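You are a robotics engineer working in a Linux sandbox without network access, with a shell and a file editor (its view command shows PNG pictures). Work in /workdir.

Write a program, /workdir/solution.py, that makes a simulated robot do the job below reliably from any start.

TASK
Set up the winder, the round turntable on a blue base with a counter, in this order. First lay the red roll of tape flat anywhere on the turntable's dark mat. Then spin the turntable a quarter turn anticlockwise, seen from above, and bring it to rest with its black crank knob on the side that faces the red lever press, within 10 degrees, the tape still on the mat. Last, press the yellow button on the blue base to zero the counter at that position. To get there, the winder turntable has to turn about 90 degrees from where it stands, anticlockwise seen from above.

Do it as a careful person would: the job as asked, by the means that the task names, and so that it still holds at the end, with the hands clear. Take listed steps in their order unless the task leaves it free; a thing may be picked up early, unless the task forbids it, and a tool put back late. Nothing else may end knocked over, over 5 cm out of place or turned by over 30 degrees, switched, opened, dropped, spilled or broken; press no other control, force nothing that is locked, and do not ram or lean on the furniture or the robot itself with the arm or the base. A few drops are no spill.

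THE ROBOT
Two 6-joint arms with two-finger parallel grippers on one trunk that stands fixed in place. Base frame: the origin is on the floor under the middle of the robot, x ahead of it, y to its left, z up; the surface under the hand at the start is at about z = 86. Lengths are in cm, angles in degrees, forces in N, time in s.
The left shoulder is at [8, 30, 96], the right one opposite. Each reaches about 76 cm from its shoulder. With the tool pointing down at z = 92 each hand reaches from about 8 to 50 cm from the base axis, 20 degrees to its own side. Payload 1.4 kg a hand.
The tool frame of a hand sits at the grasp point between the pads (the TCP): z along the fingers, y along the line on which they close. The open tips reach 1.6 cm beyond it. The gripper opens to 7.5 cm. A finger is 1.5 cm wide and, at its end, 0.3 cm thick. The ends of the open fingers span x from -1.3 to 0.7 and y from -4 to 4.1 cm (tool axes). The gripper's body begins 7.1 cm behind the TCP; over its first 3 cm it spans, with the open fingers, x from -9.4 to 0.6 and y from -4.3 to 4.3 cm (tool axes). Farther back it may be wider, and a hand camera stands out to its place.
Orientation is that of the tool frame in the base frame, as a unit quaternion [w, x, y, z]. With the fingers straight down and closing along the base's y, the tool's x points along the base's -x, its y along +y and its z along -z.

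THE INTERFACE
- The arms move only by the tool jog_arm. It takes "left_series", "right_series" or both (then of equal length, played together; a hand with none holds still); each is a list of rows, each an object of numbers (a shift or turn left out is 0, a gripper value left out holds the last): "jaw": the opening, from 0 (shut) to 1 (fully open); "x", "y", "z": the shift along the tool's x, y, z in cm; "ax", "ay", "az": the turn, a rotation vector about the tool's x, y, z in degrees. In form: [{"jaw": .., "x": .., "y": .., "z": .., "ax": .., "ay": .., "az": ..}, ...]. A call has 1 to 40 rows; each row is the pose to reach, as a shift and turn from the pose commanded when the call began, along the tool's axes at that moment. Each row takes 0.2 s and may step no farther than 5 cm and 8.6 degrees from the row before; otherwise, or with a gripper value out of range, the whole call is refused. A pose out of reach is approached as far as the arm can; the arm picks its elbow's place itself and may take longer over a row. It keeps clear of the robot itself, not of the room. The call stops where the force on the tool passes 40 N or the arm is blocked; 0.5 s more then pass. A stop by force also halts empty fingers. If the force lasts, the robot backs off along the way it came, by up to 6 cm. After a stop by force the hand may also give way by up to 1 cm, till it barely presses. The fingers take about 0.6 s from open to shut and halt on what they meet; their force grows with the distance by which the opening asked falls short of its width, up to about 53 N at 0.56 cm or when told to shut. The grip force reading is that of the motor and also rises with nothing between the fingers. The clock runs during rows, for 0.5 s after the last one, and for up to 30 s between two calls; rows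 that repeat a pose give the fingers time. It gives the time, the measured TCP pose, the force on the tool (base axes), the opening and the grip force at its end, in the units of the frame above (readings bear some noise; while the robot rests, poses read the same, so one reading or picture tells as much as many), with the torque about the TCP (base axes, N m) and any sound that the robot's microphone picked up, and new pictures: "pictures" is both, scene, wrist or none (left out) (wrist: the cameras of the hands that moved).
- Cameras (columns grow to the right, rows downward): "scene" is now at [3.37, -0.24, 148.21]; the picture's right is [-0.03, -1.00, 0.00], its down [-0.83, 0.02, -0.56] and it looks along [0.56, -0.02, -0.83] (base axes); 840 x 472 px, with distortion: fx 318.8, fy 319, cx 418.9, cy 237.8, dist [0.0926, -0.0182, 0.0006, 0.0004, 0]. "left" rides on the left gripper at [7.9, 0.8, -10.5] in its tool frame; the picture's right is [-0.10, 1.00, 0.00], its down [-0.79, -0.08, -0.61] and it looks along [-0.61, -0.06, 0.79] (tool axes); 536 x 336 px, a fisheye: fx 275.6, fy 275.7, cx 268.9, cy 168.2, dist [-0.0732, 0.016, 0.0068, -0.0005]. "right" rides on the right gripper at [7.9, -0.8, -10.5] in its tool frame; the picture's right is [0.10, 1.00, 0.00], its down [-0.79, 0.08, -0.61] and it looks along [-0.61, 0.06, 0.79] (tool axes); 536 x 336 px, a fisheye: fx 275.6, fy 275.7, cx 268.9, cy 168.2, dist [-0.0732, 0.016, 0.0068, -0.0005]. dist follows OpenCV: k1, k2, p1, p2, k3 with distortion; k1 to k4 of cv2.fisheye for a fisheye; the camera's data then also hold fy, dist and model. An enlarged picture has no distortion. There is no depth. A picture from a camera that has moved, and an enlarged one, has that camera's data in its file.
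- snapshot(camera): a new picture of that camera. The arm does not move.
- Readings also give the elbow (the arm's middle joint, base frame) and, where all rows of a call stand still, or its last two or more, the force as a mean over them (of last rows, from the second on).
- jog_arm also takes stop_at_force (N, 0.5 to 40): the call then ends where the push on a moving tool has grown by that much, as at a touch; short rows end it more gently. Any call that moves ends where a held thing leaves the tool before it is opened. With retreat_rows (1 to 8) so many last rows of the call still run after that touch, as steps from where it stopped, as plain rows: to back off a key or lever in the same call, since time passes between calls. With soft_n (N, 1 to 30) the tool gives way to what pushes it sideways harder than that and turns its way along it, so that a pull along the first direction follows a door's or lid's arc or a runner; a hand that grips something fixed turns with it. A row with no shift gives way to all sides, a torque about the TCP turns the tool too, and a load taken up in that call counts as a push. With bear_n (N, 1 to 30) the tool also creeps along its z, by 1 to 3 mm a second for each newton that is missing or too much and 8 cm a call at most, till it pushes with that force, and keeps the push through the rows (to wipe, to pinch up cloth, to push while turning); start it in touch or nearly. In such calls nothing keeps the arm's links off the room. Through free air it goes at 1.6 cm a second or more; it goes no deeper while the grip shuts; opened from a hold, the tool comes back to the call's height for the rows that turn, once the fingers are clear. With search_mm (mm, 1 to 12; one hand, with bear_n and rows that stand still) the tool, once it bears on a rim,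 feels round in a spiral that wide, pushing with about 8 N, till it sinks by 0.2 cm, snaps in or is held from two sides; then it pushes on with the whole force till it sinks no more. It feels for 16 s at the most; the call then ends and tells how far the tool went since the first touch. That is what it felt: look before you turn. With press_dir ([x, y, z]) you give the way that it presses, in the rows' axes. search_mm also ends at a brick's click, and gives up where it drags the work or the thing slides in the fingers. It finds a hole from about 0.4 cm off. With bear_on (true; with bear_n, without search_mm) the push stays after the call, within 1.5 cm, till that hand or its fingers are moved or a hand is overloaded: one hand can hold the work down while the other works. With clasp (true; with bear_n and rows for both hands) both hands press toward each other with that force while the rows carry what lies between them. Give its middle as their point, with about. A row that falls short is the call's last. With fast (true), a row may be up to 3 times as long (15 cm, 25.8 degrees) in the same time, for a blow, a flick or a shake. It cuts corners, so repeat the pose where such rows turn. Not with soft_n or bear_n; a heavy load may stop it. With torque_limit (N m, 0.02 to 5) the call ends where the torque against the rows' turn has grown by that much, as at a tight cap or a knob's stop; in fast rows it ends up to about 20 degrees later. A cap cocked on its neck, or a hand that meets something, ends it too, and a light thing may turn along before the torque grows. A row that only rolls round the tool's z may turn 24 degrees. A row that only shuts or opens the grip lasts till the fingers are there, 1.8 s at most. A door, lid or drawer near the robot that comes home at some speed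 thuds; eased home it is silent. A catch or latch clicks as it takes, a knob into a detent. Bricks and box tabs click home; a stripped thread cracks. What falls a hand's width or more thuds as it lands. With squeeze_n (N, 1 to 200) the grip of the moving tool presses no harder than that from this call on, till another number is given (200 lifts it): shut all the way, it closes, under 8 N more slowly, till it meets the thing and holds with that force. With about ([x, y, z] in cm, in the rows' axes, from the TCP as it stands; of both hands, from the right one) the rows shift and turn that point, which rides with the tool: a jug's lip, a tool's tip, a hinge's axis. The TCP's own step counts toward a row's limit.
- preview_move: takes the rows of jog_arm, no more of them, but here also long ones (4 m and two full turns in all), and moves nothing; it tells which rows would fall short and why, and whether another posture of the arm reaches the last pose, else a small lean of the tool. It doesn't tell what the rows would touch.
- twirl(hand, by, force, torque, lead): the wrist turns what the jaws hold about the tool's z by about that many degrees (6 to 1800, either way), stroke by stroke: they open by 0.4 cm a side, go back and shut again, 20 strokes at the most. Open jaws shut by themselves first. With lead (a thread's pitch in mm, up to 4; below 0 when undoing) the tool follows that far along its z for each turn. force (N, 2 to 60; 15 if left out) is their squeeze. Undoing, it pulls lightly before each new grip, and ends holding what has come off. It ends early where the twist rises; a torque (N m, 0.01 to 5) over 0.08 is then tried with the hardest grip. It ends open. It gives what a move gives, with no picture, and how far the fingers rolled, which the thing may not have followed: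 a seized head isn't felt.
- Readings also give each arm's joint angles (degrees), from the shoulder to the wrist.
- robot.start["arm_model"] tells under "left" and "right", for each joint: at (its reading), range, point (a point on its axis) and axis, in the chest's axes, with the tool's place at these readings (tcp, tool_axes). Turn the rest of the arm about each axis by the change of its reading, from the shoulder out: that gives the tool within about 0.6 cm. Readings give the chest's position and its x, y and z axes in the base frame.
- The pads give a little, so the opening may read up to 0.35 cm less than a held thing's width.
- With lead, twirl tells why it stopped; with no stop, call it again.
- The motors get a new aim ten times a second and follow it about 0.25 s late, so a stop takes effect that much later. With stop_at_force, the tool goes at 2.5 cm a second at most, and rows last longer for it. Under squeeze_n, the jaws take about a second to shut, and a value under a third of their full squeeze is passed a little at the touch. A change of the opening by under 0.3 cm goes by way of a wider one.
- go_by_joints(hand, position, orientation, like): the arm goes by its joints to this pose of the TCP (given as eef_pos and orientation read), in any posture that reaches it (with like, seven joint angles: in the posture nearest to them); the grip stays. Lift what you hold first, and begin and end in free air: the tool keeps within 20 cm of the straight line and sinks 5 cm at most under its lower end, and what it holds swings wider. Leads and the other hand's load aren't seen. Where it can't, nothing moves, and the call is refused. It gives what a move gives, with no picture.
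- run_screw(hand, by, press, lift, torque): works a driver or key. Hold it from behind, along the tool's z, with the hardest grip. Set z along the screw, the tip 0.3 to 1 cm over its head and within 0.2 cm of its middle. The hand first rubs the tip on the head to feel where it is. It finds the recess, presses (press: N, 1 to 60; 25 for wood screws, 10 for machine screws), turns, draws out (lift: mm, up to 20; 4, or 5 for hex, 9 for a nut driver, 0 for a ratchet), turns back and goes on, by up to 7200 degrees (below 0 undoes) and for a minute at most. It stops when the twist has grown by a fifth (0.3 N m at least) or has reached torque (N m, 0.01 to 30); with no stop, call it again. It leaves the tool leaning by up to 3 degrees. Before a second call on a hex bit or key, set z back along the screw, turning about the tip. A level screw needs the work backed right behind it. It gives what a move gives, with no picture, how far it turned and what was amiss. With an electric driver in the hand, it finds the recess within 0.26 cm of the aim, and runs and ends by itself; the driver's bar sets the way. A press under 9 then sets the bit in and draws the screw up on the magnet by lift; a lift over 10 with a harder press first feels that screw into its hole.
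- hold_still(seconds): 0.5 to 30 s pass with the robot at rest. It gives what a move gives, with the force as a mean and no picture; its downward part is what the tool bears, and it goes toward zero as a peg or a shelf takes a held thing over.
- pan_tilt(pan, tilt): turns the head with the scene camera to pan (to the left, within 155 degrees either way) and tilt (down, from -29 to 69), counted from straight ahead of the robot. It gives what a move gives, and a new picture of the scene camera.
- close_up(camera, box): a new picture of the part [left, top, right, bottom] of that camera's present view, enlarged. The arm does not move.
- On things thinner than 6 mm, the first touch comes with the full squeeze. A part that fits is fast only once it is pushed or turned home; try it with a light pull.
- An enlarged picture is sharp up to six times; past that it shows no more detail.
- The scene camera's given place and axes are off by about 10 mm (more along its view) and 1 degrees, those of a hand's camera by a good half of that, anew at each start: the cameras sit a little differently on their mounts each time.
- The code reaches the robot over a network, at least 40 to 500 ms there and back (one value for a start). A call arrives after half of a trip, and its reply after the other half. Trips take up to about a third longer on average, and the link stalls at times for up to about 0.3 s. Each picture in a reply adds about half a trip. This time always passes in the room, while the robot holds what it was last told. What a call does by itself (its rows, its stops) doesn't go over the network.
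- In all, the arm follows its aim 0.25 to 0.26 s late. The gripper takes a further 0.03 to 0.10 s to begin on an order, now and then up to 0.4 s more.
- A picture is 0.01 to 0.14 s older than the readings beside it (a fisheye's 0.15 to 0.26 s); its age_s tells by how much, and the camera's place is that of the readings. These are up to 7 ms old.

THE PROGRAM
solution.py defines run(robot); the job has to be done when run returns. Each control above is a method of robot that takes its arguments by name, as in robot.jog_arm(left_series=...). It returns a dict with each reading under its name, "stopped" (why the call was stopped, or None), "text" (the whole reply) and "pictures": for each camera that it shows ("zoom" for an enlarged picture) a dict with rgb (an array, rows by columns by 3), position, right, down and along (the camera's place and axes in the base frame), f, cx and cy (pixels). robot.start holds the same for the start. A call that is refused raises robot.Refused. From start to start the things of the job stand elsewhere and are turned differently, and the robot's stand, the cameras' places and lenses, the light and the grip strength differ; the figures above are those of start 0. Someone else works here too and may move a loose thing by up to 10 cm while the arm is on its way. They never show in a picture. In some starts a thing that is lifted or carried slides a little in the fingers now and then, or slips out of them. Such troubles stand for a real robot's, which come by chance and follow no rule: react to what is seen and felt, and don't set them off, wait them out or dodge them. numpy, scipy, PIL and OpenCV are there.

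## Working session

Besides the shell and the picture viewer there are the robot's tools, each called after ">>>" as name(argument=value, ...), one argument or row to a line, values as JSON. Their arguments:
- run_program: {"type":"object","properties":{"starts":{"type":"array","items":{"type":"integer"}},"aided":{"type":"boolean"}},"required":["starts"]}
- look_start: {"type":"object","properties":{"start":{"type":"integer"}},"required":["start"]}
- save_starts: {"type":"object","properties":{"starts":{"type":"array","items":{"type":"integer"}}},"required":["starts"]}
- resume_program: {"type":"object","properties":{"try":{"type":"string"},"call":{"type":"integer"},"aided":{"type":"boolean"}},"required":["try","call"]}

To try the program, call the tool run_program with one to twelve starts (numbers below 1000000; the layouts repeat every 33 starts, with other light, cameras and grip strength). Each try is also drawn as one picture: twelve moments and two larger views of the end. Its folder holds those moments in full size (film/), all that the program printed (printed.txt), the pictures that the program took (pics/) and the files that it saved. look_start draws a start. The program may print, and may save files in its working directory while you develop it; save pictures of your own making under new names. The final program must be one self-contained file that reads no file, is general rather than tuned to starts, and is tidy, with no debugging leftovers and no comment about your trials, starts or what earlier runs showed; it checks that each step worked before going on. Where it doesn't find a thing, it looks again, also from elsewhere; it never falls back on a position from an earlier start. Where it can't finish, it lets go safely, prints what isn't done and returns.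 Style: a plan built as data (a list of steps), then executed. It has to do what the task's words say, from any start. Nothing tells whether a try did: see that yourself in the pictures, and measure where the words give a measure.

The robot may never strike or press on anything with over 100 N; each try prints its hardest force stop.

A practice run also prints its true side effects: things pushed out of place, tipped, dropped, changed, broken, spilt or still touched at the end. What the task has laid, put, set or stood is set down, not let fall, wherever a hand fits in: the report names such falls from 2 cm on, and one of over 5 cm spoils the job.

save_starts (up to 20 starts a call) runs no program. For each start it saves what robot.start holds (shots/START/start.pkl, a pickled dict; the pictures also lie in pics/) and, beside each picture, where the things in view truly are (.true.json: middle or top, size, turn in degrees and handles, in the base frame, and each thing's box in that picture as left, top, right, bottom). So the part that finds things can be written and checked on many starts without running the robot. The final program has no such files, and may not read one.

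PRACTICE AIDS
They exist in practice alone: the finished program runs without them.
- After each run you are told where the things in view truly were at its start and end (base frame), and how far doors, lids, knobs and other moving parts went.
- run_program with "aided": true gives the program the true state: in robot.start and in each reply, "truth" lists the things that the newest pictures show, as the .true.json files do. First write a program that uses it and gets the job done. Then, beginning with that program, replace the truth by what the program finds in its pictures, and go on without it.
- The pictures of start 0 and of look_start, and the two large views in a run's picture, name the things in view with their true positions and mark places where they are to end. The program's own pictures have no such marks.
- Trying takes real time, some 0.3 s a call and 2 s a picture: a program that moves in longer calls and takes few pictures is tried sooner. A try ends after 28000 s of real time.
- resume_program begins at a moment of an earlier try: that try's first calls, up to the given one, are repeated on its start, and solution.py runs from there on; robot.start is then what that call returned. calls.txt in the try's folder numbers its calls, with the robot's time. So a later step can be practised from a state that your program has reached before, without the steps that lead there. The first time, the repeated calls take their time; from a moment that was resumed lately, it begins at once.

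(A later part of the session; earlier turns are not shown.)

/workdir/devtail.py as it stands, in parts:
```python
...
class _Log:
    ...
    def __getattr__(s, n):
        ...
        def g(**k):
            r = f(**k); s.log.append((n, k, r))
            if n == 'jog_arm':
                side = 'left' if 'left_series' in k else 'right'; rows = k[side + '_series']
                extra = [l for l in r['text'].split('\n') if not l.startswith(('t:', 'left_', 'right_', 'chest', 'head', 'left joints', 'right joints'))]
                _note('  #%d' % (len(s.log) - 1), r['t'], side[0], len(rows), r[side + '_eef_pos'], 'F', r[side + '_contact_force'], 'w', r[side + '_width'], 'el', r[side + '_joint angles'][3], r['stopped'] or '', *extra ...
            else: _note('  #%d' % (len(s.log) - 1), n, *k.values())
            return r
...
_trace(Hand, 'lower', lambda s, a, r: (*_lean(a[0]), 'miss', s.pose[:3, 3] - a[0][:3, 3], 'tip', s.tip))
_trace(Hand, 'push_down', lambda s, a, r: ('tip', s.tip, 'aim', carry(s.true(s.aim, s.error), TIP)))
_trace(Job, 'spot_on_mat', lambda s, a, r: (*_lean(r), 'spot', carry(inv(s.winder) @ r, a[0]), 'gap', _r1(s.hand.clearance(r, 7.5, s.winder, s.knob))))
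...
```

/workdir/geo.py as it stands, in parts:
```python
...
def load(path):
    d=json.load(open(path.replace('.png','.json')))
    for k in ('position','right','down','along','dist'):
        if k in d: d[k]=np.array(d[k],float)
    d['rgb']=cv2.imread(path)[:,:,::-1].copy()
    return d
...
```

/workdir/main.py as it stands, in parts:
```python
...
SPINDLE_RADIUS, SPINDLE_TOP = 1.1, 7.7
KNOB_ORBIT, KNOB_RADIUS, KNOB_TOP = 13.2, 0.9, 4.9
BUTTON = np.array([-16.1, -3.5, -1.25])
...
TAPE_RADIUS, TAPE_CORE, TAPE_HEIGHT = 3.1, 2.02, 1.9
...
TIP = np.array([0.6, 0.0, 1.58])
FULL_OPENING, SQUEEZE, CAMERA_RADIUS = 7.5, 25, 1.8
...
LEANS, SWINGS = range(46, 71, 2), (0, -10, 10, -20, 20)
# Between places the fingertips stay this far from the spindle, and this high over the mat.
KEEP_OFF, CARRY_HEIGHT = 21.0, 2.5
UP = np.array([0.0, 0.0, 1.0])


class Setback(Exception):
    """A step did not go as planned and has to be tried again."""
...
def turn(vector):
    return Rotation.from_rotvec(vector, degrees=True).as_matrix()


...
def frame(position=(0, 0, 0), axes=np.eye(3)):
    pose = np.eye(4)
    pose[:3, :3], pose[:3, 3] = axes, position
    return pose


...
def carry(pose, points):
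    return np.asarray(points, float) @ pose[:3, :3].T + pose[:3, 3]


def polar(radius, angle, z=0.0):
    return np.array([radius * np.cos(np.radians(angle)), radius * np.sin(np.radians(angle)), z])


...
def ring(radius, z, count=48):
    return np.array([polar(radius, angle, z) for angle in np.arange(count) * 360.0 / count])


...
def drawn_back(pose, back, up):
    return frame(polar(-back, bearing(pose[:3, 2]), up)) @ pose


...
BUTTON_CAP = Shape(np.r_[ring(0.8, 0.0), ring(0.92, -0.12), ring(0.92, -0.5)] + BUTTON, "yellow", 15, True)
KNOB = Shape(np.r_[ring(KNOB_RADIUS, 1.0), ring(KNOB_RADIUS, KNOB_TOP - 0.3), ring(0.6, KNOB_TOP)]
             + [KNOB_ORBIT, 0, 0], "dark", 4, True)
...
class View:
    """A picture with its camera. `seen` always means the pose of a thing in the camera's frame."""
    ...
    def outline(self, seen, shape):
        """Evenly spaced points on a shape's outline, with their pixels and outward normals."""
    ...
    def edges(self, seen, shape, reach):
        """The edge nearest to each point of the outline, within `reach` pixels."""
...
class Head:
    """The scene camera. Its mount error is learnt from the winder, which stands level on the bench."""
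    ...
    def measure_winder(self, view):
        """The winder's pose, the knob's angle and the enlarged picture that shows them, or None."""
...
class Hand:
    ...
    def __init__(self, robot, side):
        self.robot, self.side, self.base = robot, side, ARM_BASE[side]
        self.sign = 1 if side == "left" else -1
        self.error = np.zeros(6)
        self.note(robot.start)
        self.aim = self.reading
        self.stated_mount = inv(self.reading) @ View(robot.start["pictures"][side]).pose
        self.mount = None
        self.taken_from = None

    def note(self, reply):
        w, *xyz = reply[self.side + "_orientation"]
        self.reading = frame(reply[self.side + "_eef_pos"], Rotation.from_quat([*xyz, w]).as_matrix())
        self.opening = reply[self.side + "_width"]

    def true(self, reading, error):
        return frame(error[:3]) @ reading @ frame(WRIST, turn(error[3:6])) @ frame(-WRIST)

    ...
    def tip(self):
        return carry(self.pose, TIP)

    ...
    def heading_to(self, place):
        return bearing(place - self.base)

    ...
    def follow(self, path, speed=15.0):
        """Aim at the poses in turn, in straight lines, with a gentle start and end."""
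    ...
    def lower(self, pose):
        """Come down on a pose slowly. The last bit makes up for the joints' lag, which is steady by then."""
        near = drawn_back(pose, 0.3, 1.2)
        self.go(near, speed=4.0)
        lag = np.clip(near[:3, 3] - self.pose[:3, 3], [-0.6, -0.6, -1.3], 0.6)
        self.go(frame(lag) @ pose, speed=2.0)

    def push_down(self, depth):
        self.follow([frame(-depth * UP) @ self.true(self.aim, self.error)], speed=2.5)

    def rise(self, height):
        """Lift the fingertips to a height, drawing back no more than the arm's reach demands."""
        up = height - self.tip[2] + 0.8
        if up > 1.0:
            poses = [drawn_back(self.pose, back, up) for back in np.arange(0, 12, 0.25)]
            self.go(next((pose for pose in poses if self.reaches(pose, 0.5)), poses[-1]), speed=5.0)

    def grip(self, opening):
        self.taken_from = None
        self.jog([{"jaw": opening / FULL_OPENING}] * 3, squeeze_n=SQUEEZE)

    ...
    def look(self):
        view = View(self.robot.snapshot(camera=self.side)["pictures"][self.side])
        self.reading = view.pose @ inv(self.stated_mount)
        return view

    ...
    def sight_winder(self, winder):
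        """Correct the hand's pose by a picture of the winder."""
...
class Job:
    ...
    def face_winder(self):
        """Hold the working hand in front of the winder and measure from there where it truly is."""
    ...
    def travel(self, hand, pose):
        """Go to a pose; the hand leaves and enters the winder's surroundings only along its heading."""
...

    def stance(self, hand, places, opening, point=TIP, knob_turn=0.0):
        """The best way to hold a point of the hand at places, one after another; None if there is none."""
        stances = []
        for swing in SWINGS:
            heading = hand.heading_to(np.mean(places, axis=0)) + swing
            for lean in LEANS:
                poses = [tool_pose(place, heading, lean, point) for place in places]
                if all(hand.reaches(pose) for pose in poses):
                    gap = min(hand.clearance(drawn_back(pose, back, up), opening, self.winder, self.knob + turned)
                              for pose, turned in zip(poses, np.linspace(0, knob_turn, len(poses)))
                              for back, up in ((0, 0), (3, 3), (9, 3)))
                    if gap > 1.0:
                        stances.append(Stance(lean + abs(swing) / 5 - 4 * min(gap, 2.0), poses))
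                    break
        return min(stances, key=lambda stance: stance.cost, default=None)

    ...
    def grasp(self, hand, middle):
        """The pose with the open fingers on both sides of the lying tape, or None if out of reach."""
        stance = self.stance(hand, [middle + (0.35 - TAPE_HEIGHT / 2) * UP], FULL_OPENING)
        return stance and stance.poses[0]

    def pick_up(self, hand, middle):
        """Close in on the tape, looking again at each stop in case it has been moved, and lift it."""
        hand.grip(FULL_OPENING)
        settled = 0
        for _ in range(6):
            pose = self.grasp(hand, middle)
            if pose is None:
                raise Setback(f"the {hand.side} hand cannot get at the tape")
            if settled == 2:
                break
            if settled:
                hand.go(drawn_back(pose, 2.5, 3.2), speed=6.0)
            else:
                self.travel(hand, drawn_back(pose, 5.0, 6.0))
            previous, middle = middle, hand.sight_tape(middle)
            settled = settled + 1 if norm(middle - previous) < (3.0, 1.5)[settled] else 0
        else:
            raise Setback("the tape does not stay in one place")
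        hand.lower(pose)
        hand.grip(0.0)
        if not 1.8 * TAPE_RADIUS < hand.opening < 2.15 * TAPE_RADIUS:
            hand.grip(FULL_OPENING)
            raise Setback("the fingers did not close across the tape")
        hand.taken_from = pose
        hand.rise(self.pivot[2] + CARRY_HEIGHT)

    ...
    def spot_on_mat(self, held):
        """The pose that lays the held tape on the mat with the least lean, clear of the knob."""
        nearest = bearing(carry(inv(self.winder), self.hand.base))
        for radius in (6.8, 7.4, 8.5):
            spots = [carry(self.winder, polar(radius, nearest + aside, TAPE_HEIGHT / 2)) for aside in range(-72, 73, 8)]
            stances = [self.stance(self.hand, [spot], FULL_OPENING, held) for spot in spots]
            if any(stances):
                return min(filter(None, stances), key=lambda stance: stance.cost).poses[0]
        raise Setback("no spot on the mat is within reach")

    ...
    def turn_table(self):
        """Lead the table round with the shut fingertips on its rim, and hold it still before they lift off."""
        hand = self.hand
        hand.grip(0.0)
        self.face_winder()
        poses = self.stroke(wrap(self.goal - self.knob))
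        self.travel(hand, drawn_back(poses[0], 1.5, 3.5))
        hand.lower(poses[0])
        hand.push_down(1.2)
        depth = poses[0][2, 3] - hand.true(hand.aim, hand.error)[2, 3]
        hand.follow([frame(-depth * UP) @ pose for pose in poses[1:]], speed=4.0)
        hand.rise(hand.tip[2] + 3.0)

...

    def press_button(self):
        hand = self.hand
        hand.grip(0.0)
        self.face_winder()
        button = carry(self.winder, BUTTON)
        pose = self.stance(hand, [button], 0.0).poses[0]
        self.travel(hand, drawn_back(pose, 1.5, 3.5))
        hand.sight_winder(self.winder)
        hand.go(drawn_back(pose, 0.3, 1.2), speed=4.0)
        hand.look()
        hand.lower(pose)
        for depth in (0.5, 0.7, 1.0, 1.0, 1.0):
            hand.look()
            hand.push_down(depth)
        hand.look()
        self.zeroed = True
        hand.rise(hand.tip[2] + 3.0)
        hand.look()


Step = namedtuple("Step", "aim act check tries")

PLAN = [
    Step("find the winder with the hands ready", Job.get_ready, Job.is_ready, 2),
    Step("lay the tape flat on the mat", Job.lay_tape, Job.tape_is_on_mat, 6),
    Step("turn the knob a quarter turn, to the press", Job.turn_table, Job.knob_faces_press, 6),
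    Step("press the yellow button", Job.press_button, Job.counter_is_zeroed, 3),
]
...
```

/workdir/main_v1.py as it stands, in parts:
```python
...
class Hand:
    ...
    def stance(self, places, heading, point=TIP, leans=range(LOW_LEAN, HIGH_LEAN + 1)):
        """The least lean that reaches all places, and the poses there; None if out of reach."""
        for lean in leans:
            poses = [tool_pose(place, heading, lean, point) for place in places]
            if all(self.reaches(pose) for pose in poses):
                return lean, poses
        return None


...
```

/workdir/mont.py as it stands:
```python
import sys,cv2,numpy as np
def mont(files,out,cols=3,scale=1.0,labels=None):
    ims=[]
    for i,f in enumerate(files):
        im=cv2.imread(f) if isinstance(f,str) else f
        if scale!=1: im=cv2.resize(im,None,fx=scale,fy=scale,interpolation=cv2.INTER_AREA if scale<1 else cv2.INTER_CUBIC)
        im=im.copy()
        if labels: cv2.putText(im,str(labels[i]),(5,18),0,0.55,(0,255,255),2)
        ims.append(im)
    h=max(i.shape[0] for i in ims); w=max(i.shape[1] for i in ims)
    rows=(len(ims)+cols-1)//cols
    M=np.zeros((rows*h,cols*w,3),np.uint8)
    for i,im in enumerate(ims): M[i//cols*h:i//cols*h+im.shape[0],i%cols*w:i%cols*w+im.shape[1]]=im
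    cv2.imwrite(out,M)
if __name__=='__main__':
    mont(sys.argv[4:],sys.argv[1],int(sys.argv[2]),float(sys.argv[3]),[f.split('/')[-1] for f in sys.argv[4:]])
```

View /workdir/runs/010_start2/film.png

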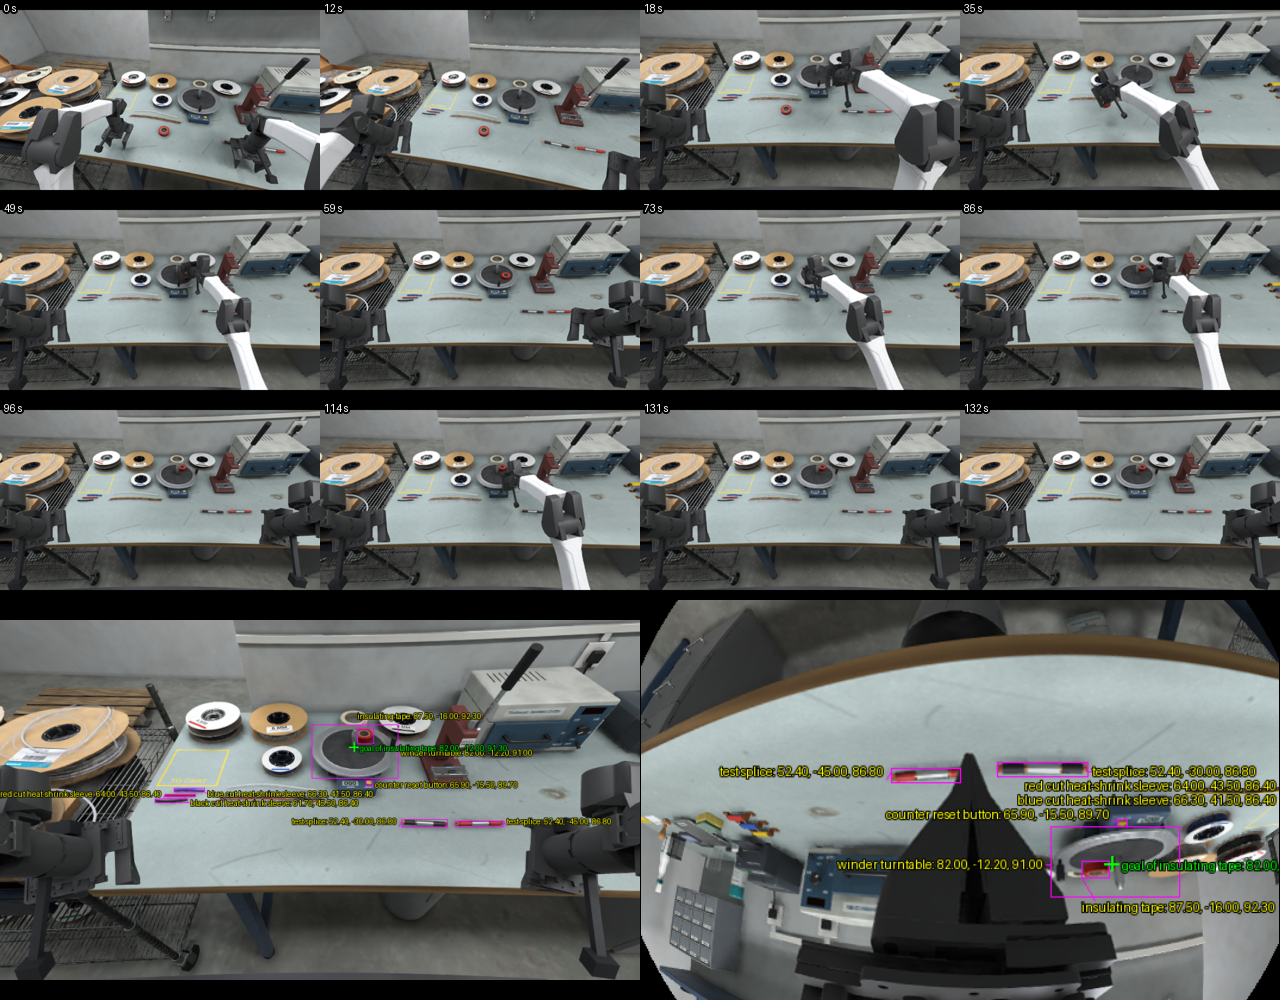

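```bash
cd /workdir && python - <<'E'
import pickle,cv2,numpy as np
from mont import mont
log=pickle.load(open('runs/010_start2/log.pkl','rb'))
ims=[];lab=[]
for i in (47,49,52,54,56,58,60,62,64):
    im=log[i][2]['pictures']['right']['rgb'][:,:,::-1]
    ims.append(np.ascontiguousarray(im[90:200,220:360])); lab.append(i)
mont(ims,'v/a.png',3,3.2,lab)
ims=[np.ascontiguousarray(log[i][2]['pictures']['right']['rgb'][:,:,::-1]) for i in (20,22)]
mont(ims,'v/b.png',2,1.2,(20,22))
print(log[55][2]['text']); print(log[55][2].keys())
E
```

```text
t: 114.5
left_eef_pos: [26.28, 35.53, 103.73]
left_orientation: [0.214, -0.13, 0.968, 0.03]
left_contact_force: [-0.1, -0.1, 0.1]
left_torque: [0.01, -0.03, 0.05]
left_width: 7.5
left_finger_force: 0.0
left_joint angles: [-15.2, -25.2, 0.0, 111.7, 68.5, 90.1, 0.0]
left_elbow: [-2.91, 27.58, 119.9]
right_eef_pos: [66.04, -15.49, 91.34]
right_orientation: [0.394, -0.111, 0.911, 0.046]
right_contact_force: [2.6, 0.2, 4.1]
right_torque: [0.0, 0.14, -0.05]
right_width: 0.0
right_finger_force: 7.7
right_joint angles: [13.6, 49.7, 0.0, 58.9, 24.6, 89.9, -0.3]
right_elbow: [27.5, -24.8, 113.09]
right joints allow a turn about the tool's z of: [120.0, -120.0]
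chest position: [-0.01, -0.01, 96.0]
chest axes: [[1.0, 0.0, 0.0001], [0.0, 1.0, 0.0], [-0.0001, 0.0, 1.0]]
head pan, tilt: [0.0, 48.0]
heard: click
dict_keys(['stopped', 'text', 't', 'left_eef_pos', 'left_orientation', 'left_contact_force', 'left_torque', 'left_width', 'left_finger_force', 'left_joint angles', 'left_elbow', 'right_eef_pos', 'right_orientation', 'right_contact_force', 'right_torque', 'right_width', 'right_finger_force', 'right_joint angles', 'right_elbow', "right joints allow a turn about the tool's z of", 'chest position', 'chest axes', 'head pan, tilt', 'heard', 'pictures'])
```

View /workdir/v/a.png

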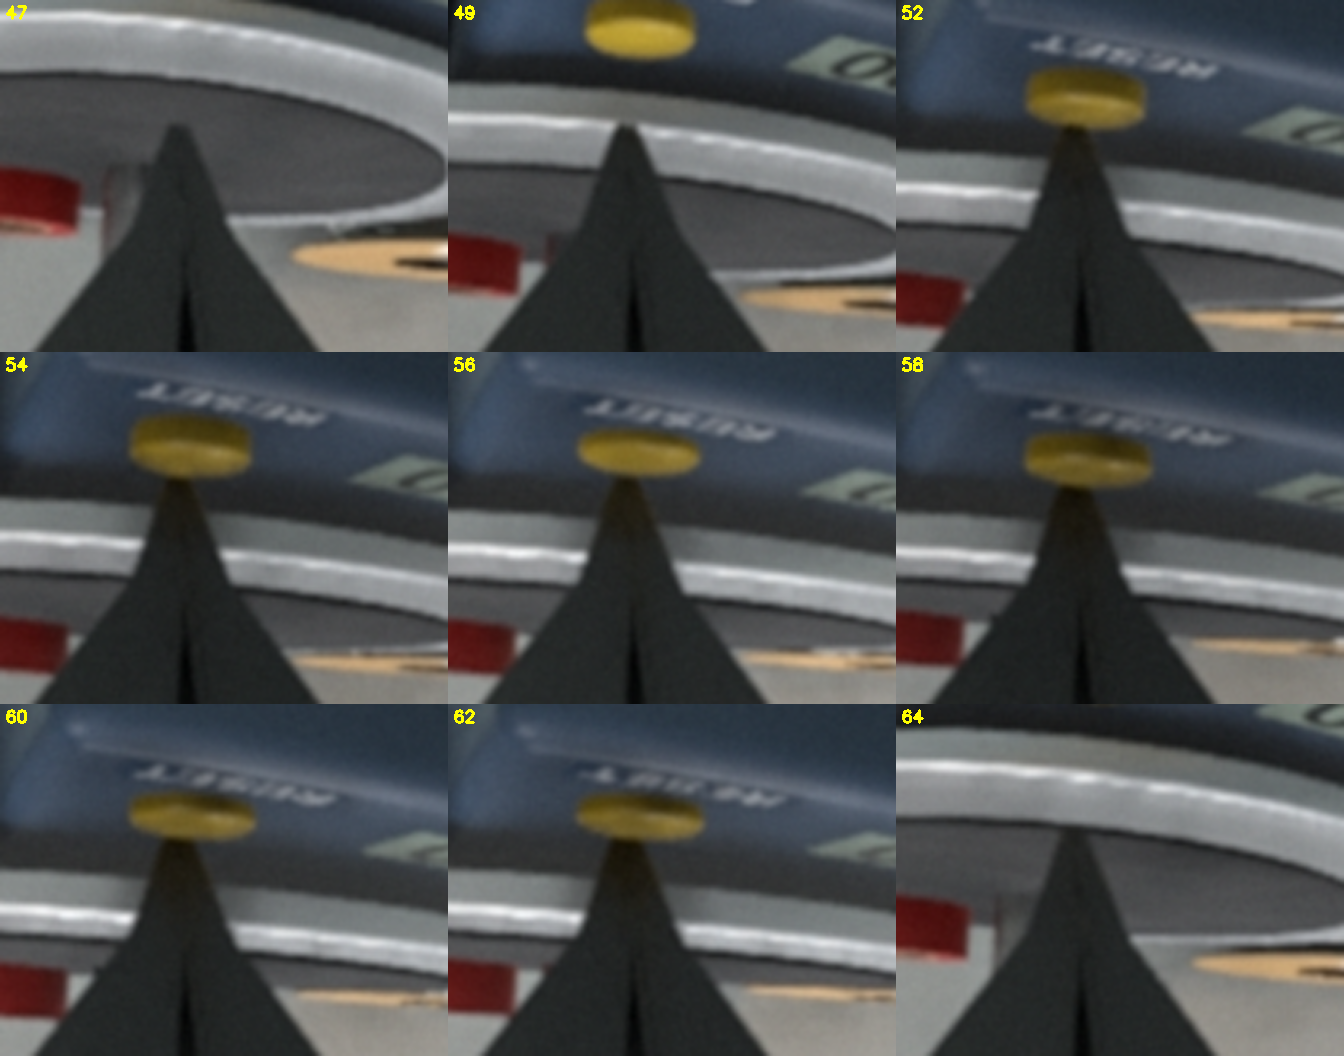

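View /workdir/v/b.png

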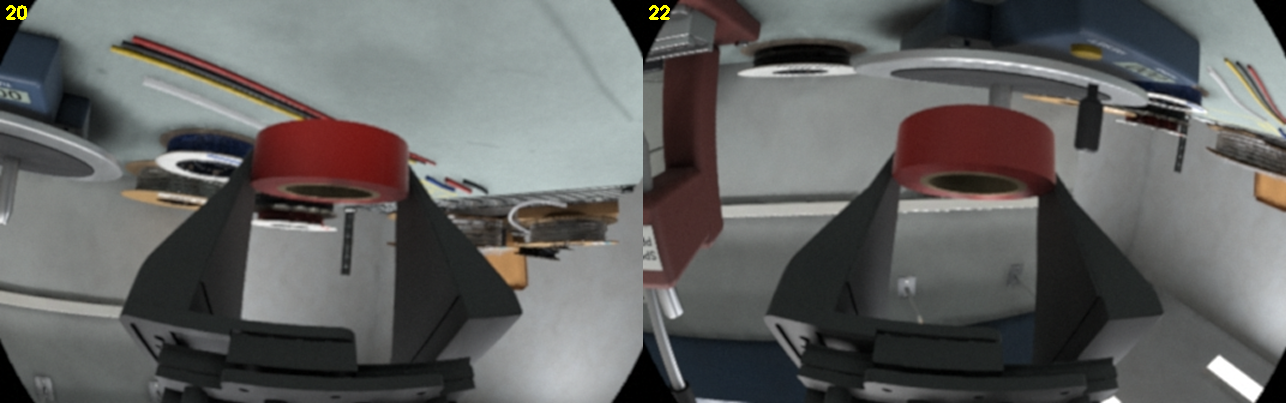

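```bash
cd /workdir && cat > t9.py <<'E'
import pickle,cv2,numpy as np,sys
import main as M
from mont import mont
class R:
    def __init__(s,z): s.z=z
    def close_up(s,**k): return s.z
ims=[]
for run in sys.argv[1:]:
    log=pickle.load(open(f'runs/{run}/log.pkl','rb'))
    for i,(n,k,r) in enumerate(log):
        if n=='close_up':
            H=M.Head(R(r)); v=M.View(log[i-1][2]['pictures']['scene'])
            W,knob,z=H.measure_winder(v)
            seen=H.seen(z,W)@M.frame(axes=M.turn(knob*M.UP))
            pts,e,nr,f=z.edges(seen,M.KNOB,2); _,px,_=z.outline(seen,M.KNOB)
            im=np.ascontiguousarray(r['pictures']['zoom']['rgb'][:,:,::-1]); c=px.mean(0).astype(int)
            S=4; crop=cv2.resize(im[c[1]-55:c[1]+55,c[0]-40:c[0]+40],None,fx=S,fy=S,interpolation=cv2.INTER_CUBIC)
            crop=np.clip(crop*1.8,0,255).astype(np.uint8)
            for p,ok in zip(px,f): cv2.circle(crop,tuple(((p-c+[40,55]+.5)*S).astype(int)),1,(0,255,0) if ok else (0,0,255),-1)
            ims.append(crop)
mont(ims[:8],'v/a.png',4,1)
E
python t9.py 010_start2 008_start3
```

```text
(no output)
```

View /workdir/v/a.png

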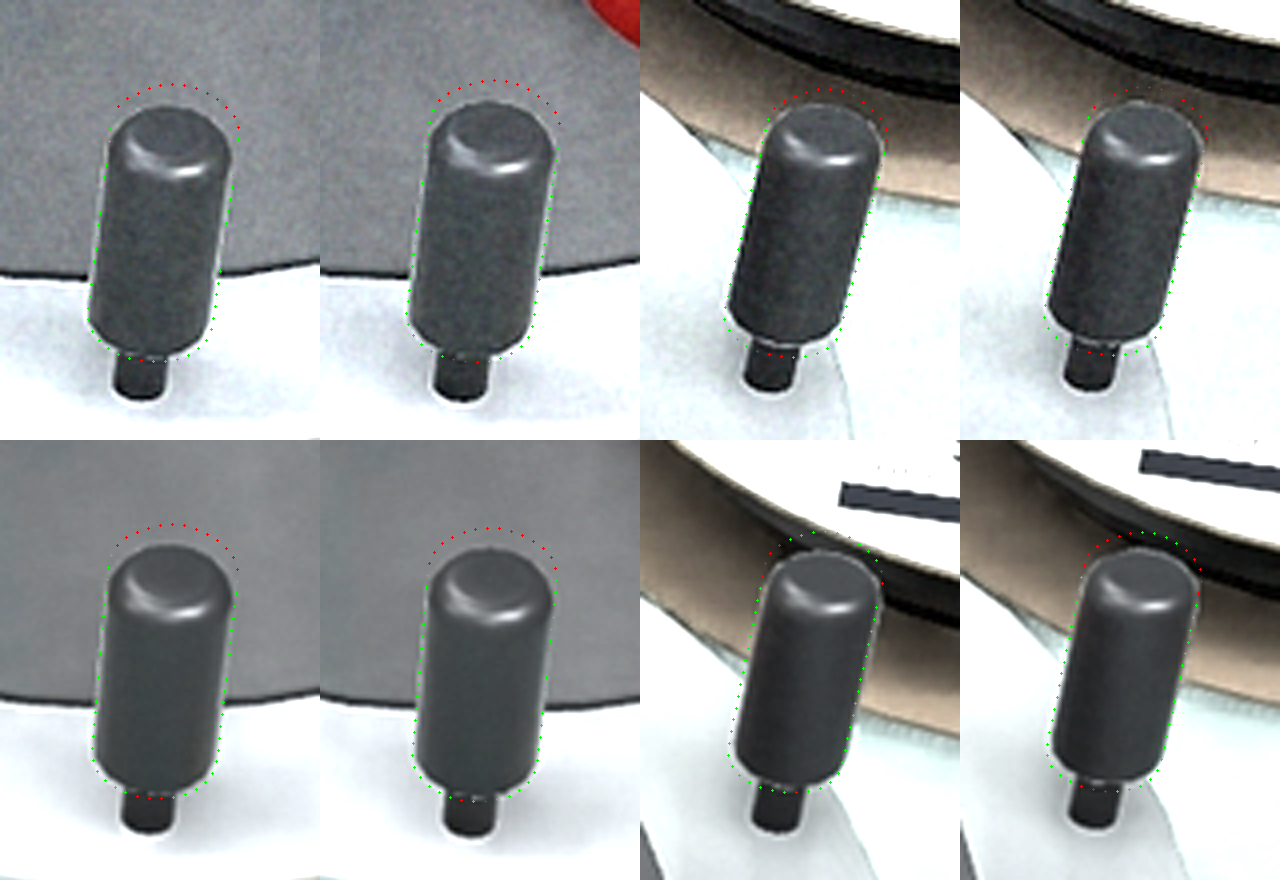

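```bash
cd /workdir && python - <<'E'
s=open('main.py').read()
s=s.replace("KNOB_ORBIT, KNOB_RADIUS, KNOB_TOP = 13.2, 0.9, 4.9","KNOB_ORBIT, KNOB_RADIUS, KNOB_TOP = 13.2, 0.82, 4.55")
s=s.replace("np.r_[ring(KNOB_RADIUS, 1.0), ring(KNOB_RADIUS, KNOB_TOP - 0.3), ring(0.6, KNOB_TOP)]","np.r_[ring(KNOB_RADIUS, 1.05), ring(KNOB_RADIUS, KNOB_TOP - 0.3), ring(0.55, KNOB_TOP)]")
s=s.replace('''        self.opening = reply[self.side + "_width"]
''','''        self.opening = reply[self.side + "_width"]
        self.sounds.append(str(reply.get("heard")))
''')
s=s.replace('''        self.error = np.zeros(6)
        self.note(robot.start)''','''        self.error = np.zeros(6)
        self.sounds = []
        self.note(robot.start)''')
a=s.index("    def push_down(self"); b=s.index("    def rise(self")
s=s[:a]+'''    def press(self, pose, depth):
        """Aim below a surface. The soft wrist would skid forward on it, so the aim also draws back."""
        self.follow([drawn_back(pose, 0.2 * depth, -depth)], speed=2.5)

'''+s[b:]
s=s.replace('''        hand.push_down(1.2)
        depth = poses[0][2, 3] - hand.true(hand.aim, hand.error)[2, 3]
        hand.follow([frame(-depth * UP) @ pose for pose in poses[1:]], speed=4.0)
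''','''        hand.press(poses[0], RIM_PRESS)
        hand.follow([drawn_back(pose, 0.2 * RIM_PRESS, -RIM_PRESS) for pose in poses[1:]], speed=4.0)
''')
s=s.replace("KEEP_OFF, CARRY_HEIGHT = 21.0, 2.5\n","KEEP_OFF, CARRY_HEIGHT = 21.0, 2.5\n# The arm is soft, so aiming this far below the rim presses on it with a few newtons.\nRIM_PRESS = 2.0\n")
a=s.index("    def press_button(self"); b=s.index("Step = namedtuple")
s=s[:a]+'''    def press_button(self):
        """Set the shut fingertips on the button and push harder and harder until it clicks."""
        hand = self.hand
        hand.grip(0.0)
        self.face_winder()
        button = carry(self.winder, BUTTON)
        stance = self.stance(hand, [button + polar(-0.2, hand.heading_to(button))], 0.0, leans=range(40, 56, 2))
        if stance is None:
            raise Setback("the button is out of reach")
        pose, = stance.poses
        self.travel(hand, drawn_back(pose, 1.5, 3.5))
        hand.sight_winder(self.winder)
        hand.sounds.clear()
        hand.lower(pose)
        hand.look()
        for depth in (1.7, 2.4, 3.1, 3.8):
            hand.press(pose, depth)
            hand.look()
            if "click" in " ".join(hand.sounds):
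                hand.press(pose, depth + 0.7)
                hand.look()
                self.zeroed = True
                return
        raise Setback("the button did not click")


'''+s[b:]
s=s.replace("def stance(self, hand, places, opening, point=TIP, knob_turn=0.0):","def stance(self, hand, places, opening, point=TIP, knob_turn=0.0, leans=LEANS):").replace("for lean in LEANS:","for lean in leans:")
s=s.replace("for radius in (6.8, 7.4, 8.5):","for radius in (7.2, 7.7, 8.5):")
s=s.replace("(0.35 - TAPE_HEIGHT / 2)","(0.2 - TAPE_HEIGHT / 2)")
s=s.replace('''        hand.lower(pose)
        hand.grip(FULL_OPENING)
        hand.rise(hand.tip[2] + 3.0)''','''        hand.lower(pose)
        hand.press(pose, 1.3)
        hand.grip(FULL_OPENING)
        hand.rise(hand.tip[2] + 3.0)''')
open('main.py','w').write(s)
s=open('devtail.py').read()
s=s.replace("'push_down'","'press'").replace("'left joints', 'right joints'","'left joints', 'right joints'")
open('devtail.py','w').write(s)
E
python t9.py 010_start2 008_start3; python - <<'E'
import pickle,numpy as np,sys
sys.path.insert(0,'/workdir')
import main as M
class R:
    def __init__(s,z): s.z=z
    def close_up(s,**k): return s.z
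f=M.View.fit
def g(s,*a,**k):
    r=f(s,*a,**k)
    if len(r[0])==1: print(r)
    return r
M.View.fit=g
for run in ('010_start2','008_start3'):
    log=pickle.load(open(f'/workdir/runs/{run}/log.pkl','rb'))
    for i,(n,k,r) in enumerate(log):
        if n=='close_up': M.Head(R(r)).measure_winder(M.View(log[i-1][2]['pictures']['scene']))
E
cat main.py devtail.py > solution.py
```

```text
(array([179.96517933]), [np.float64(0.9444444444444444)])
(array([179.94695823]), [np.float64(0.9259259259259259)])
(array([267.35175244]), [np.float64(0.75)])
(array([267.27770032]), [np.float64(0.8461538461538461)])
(array([179.92280059]), [np.float64(0.9245283018867925)])
(array([178.38115417]), [np.float64(0.9622641509433962)])
(array([280.75182086]), [np.float64(0.803921568627451)])
(array([277.09638584]), [np.float64(0.78)])
```

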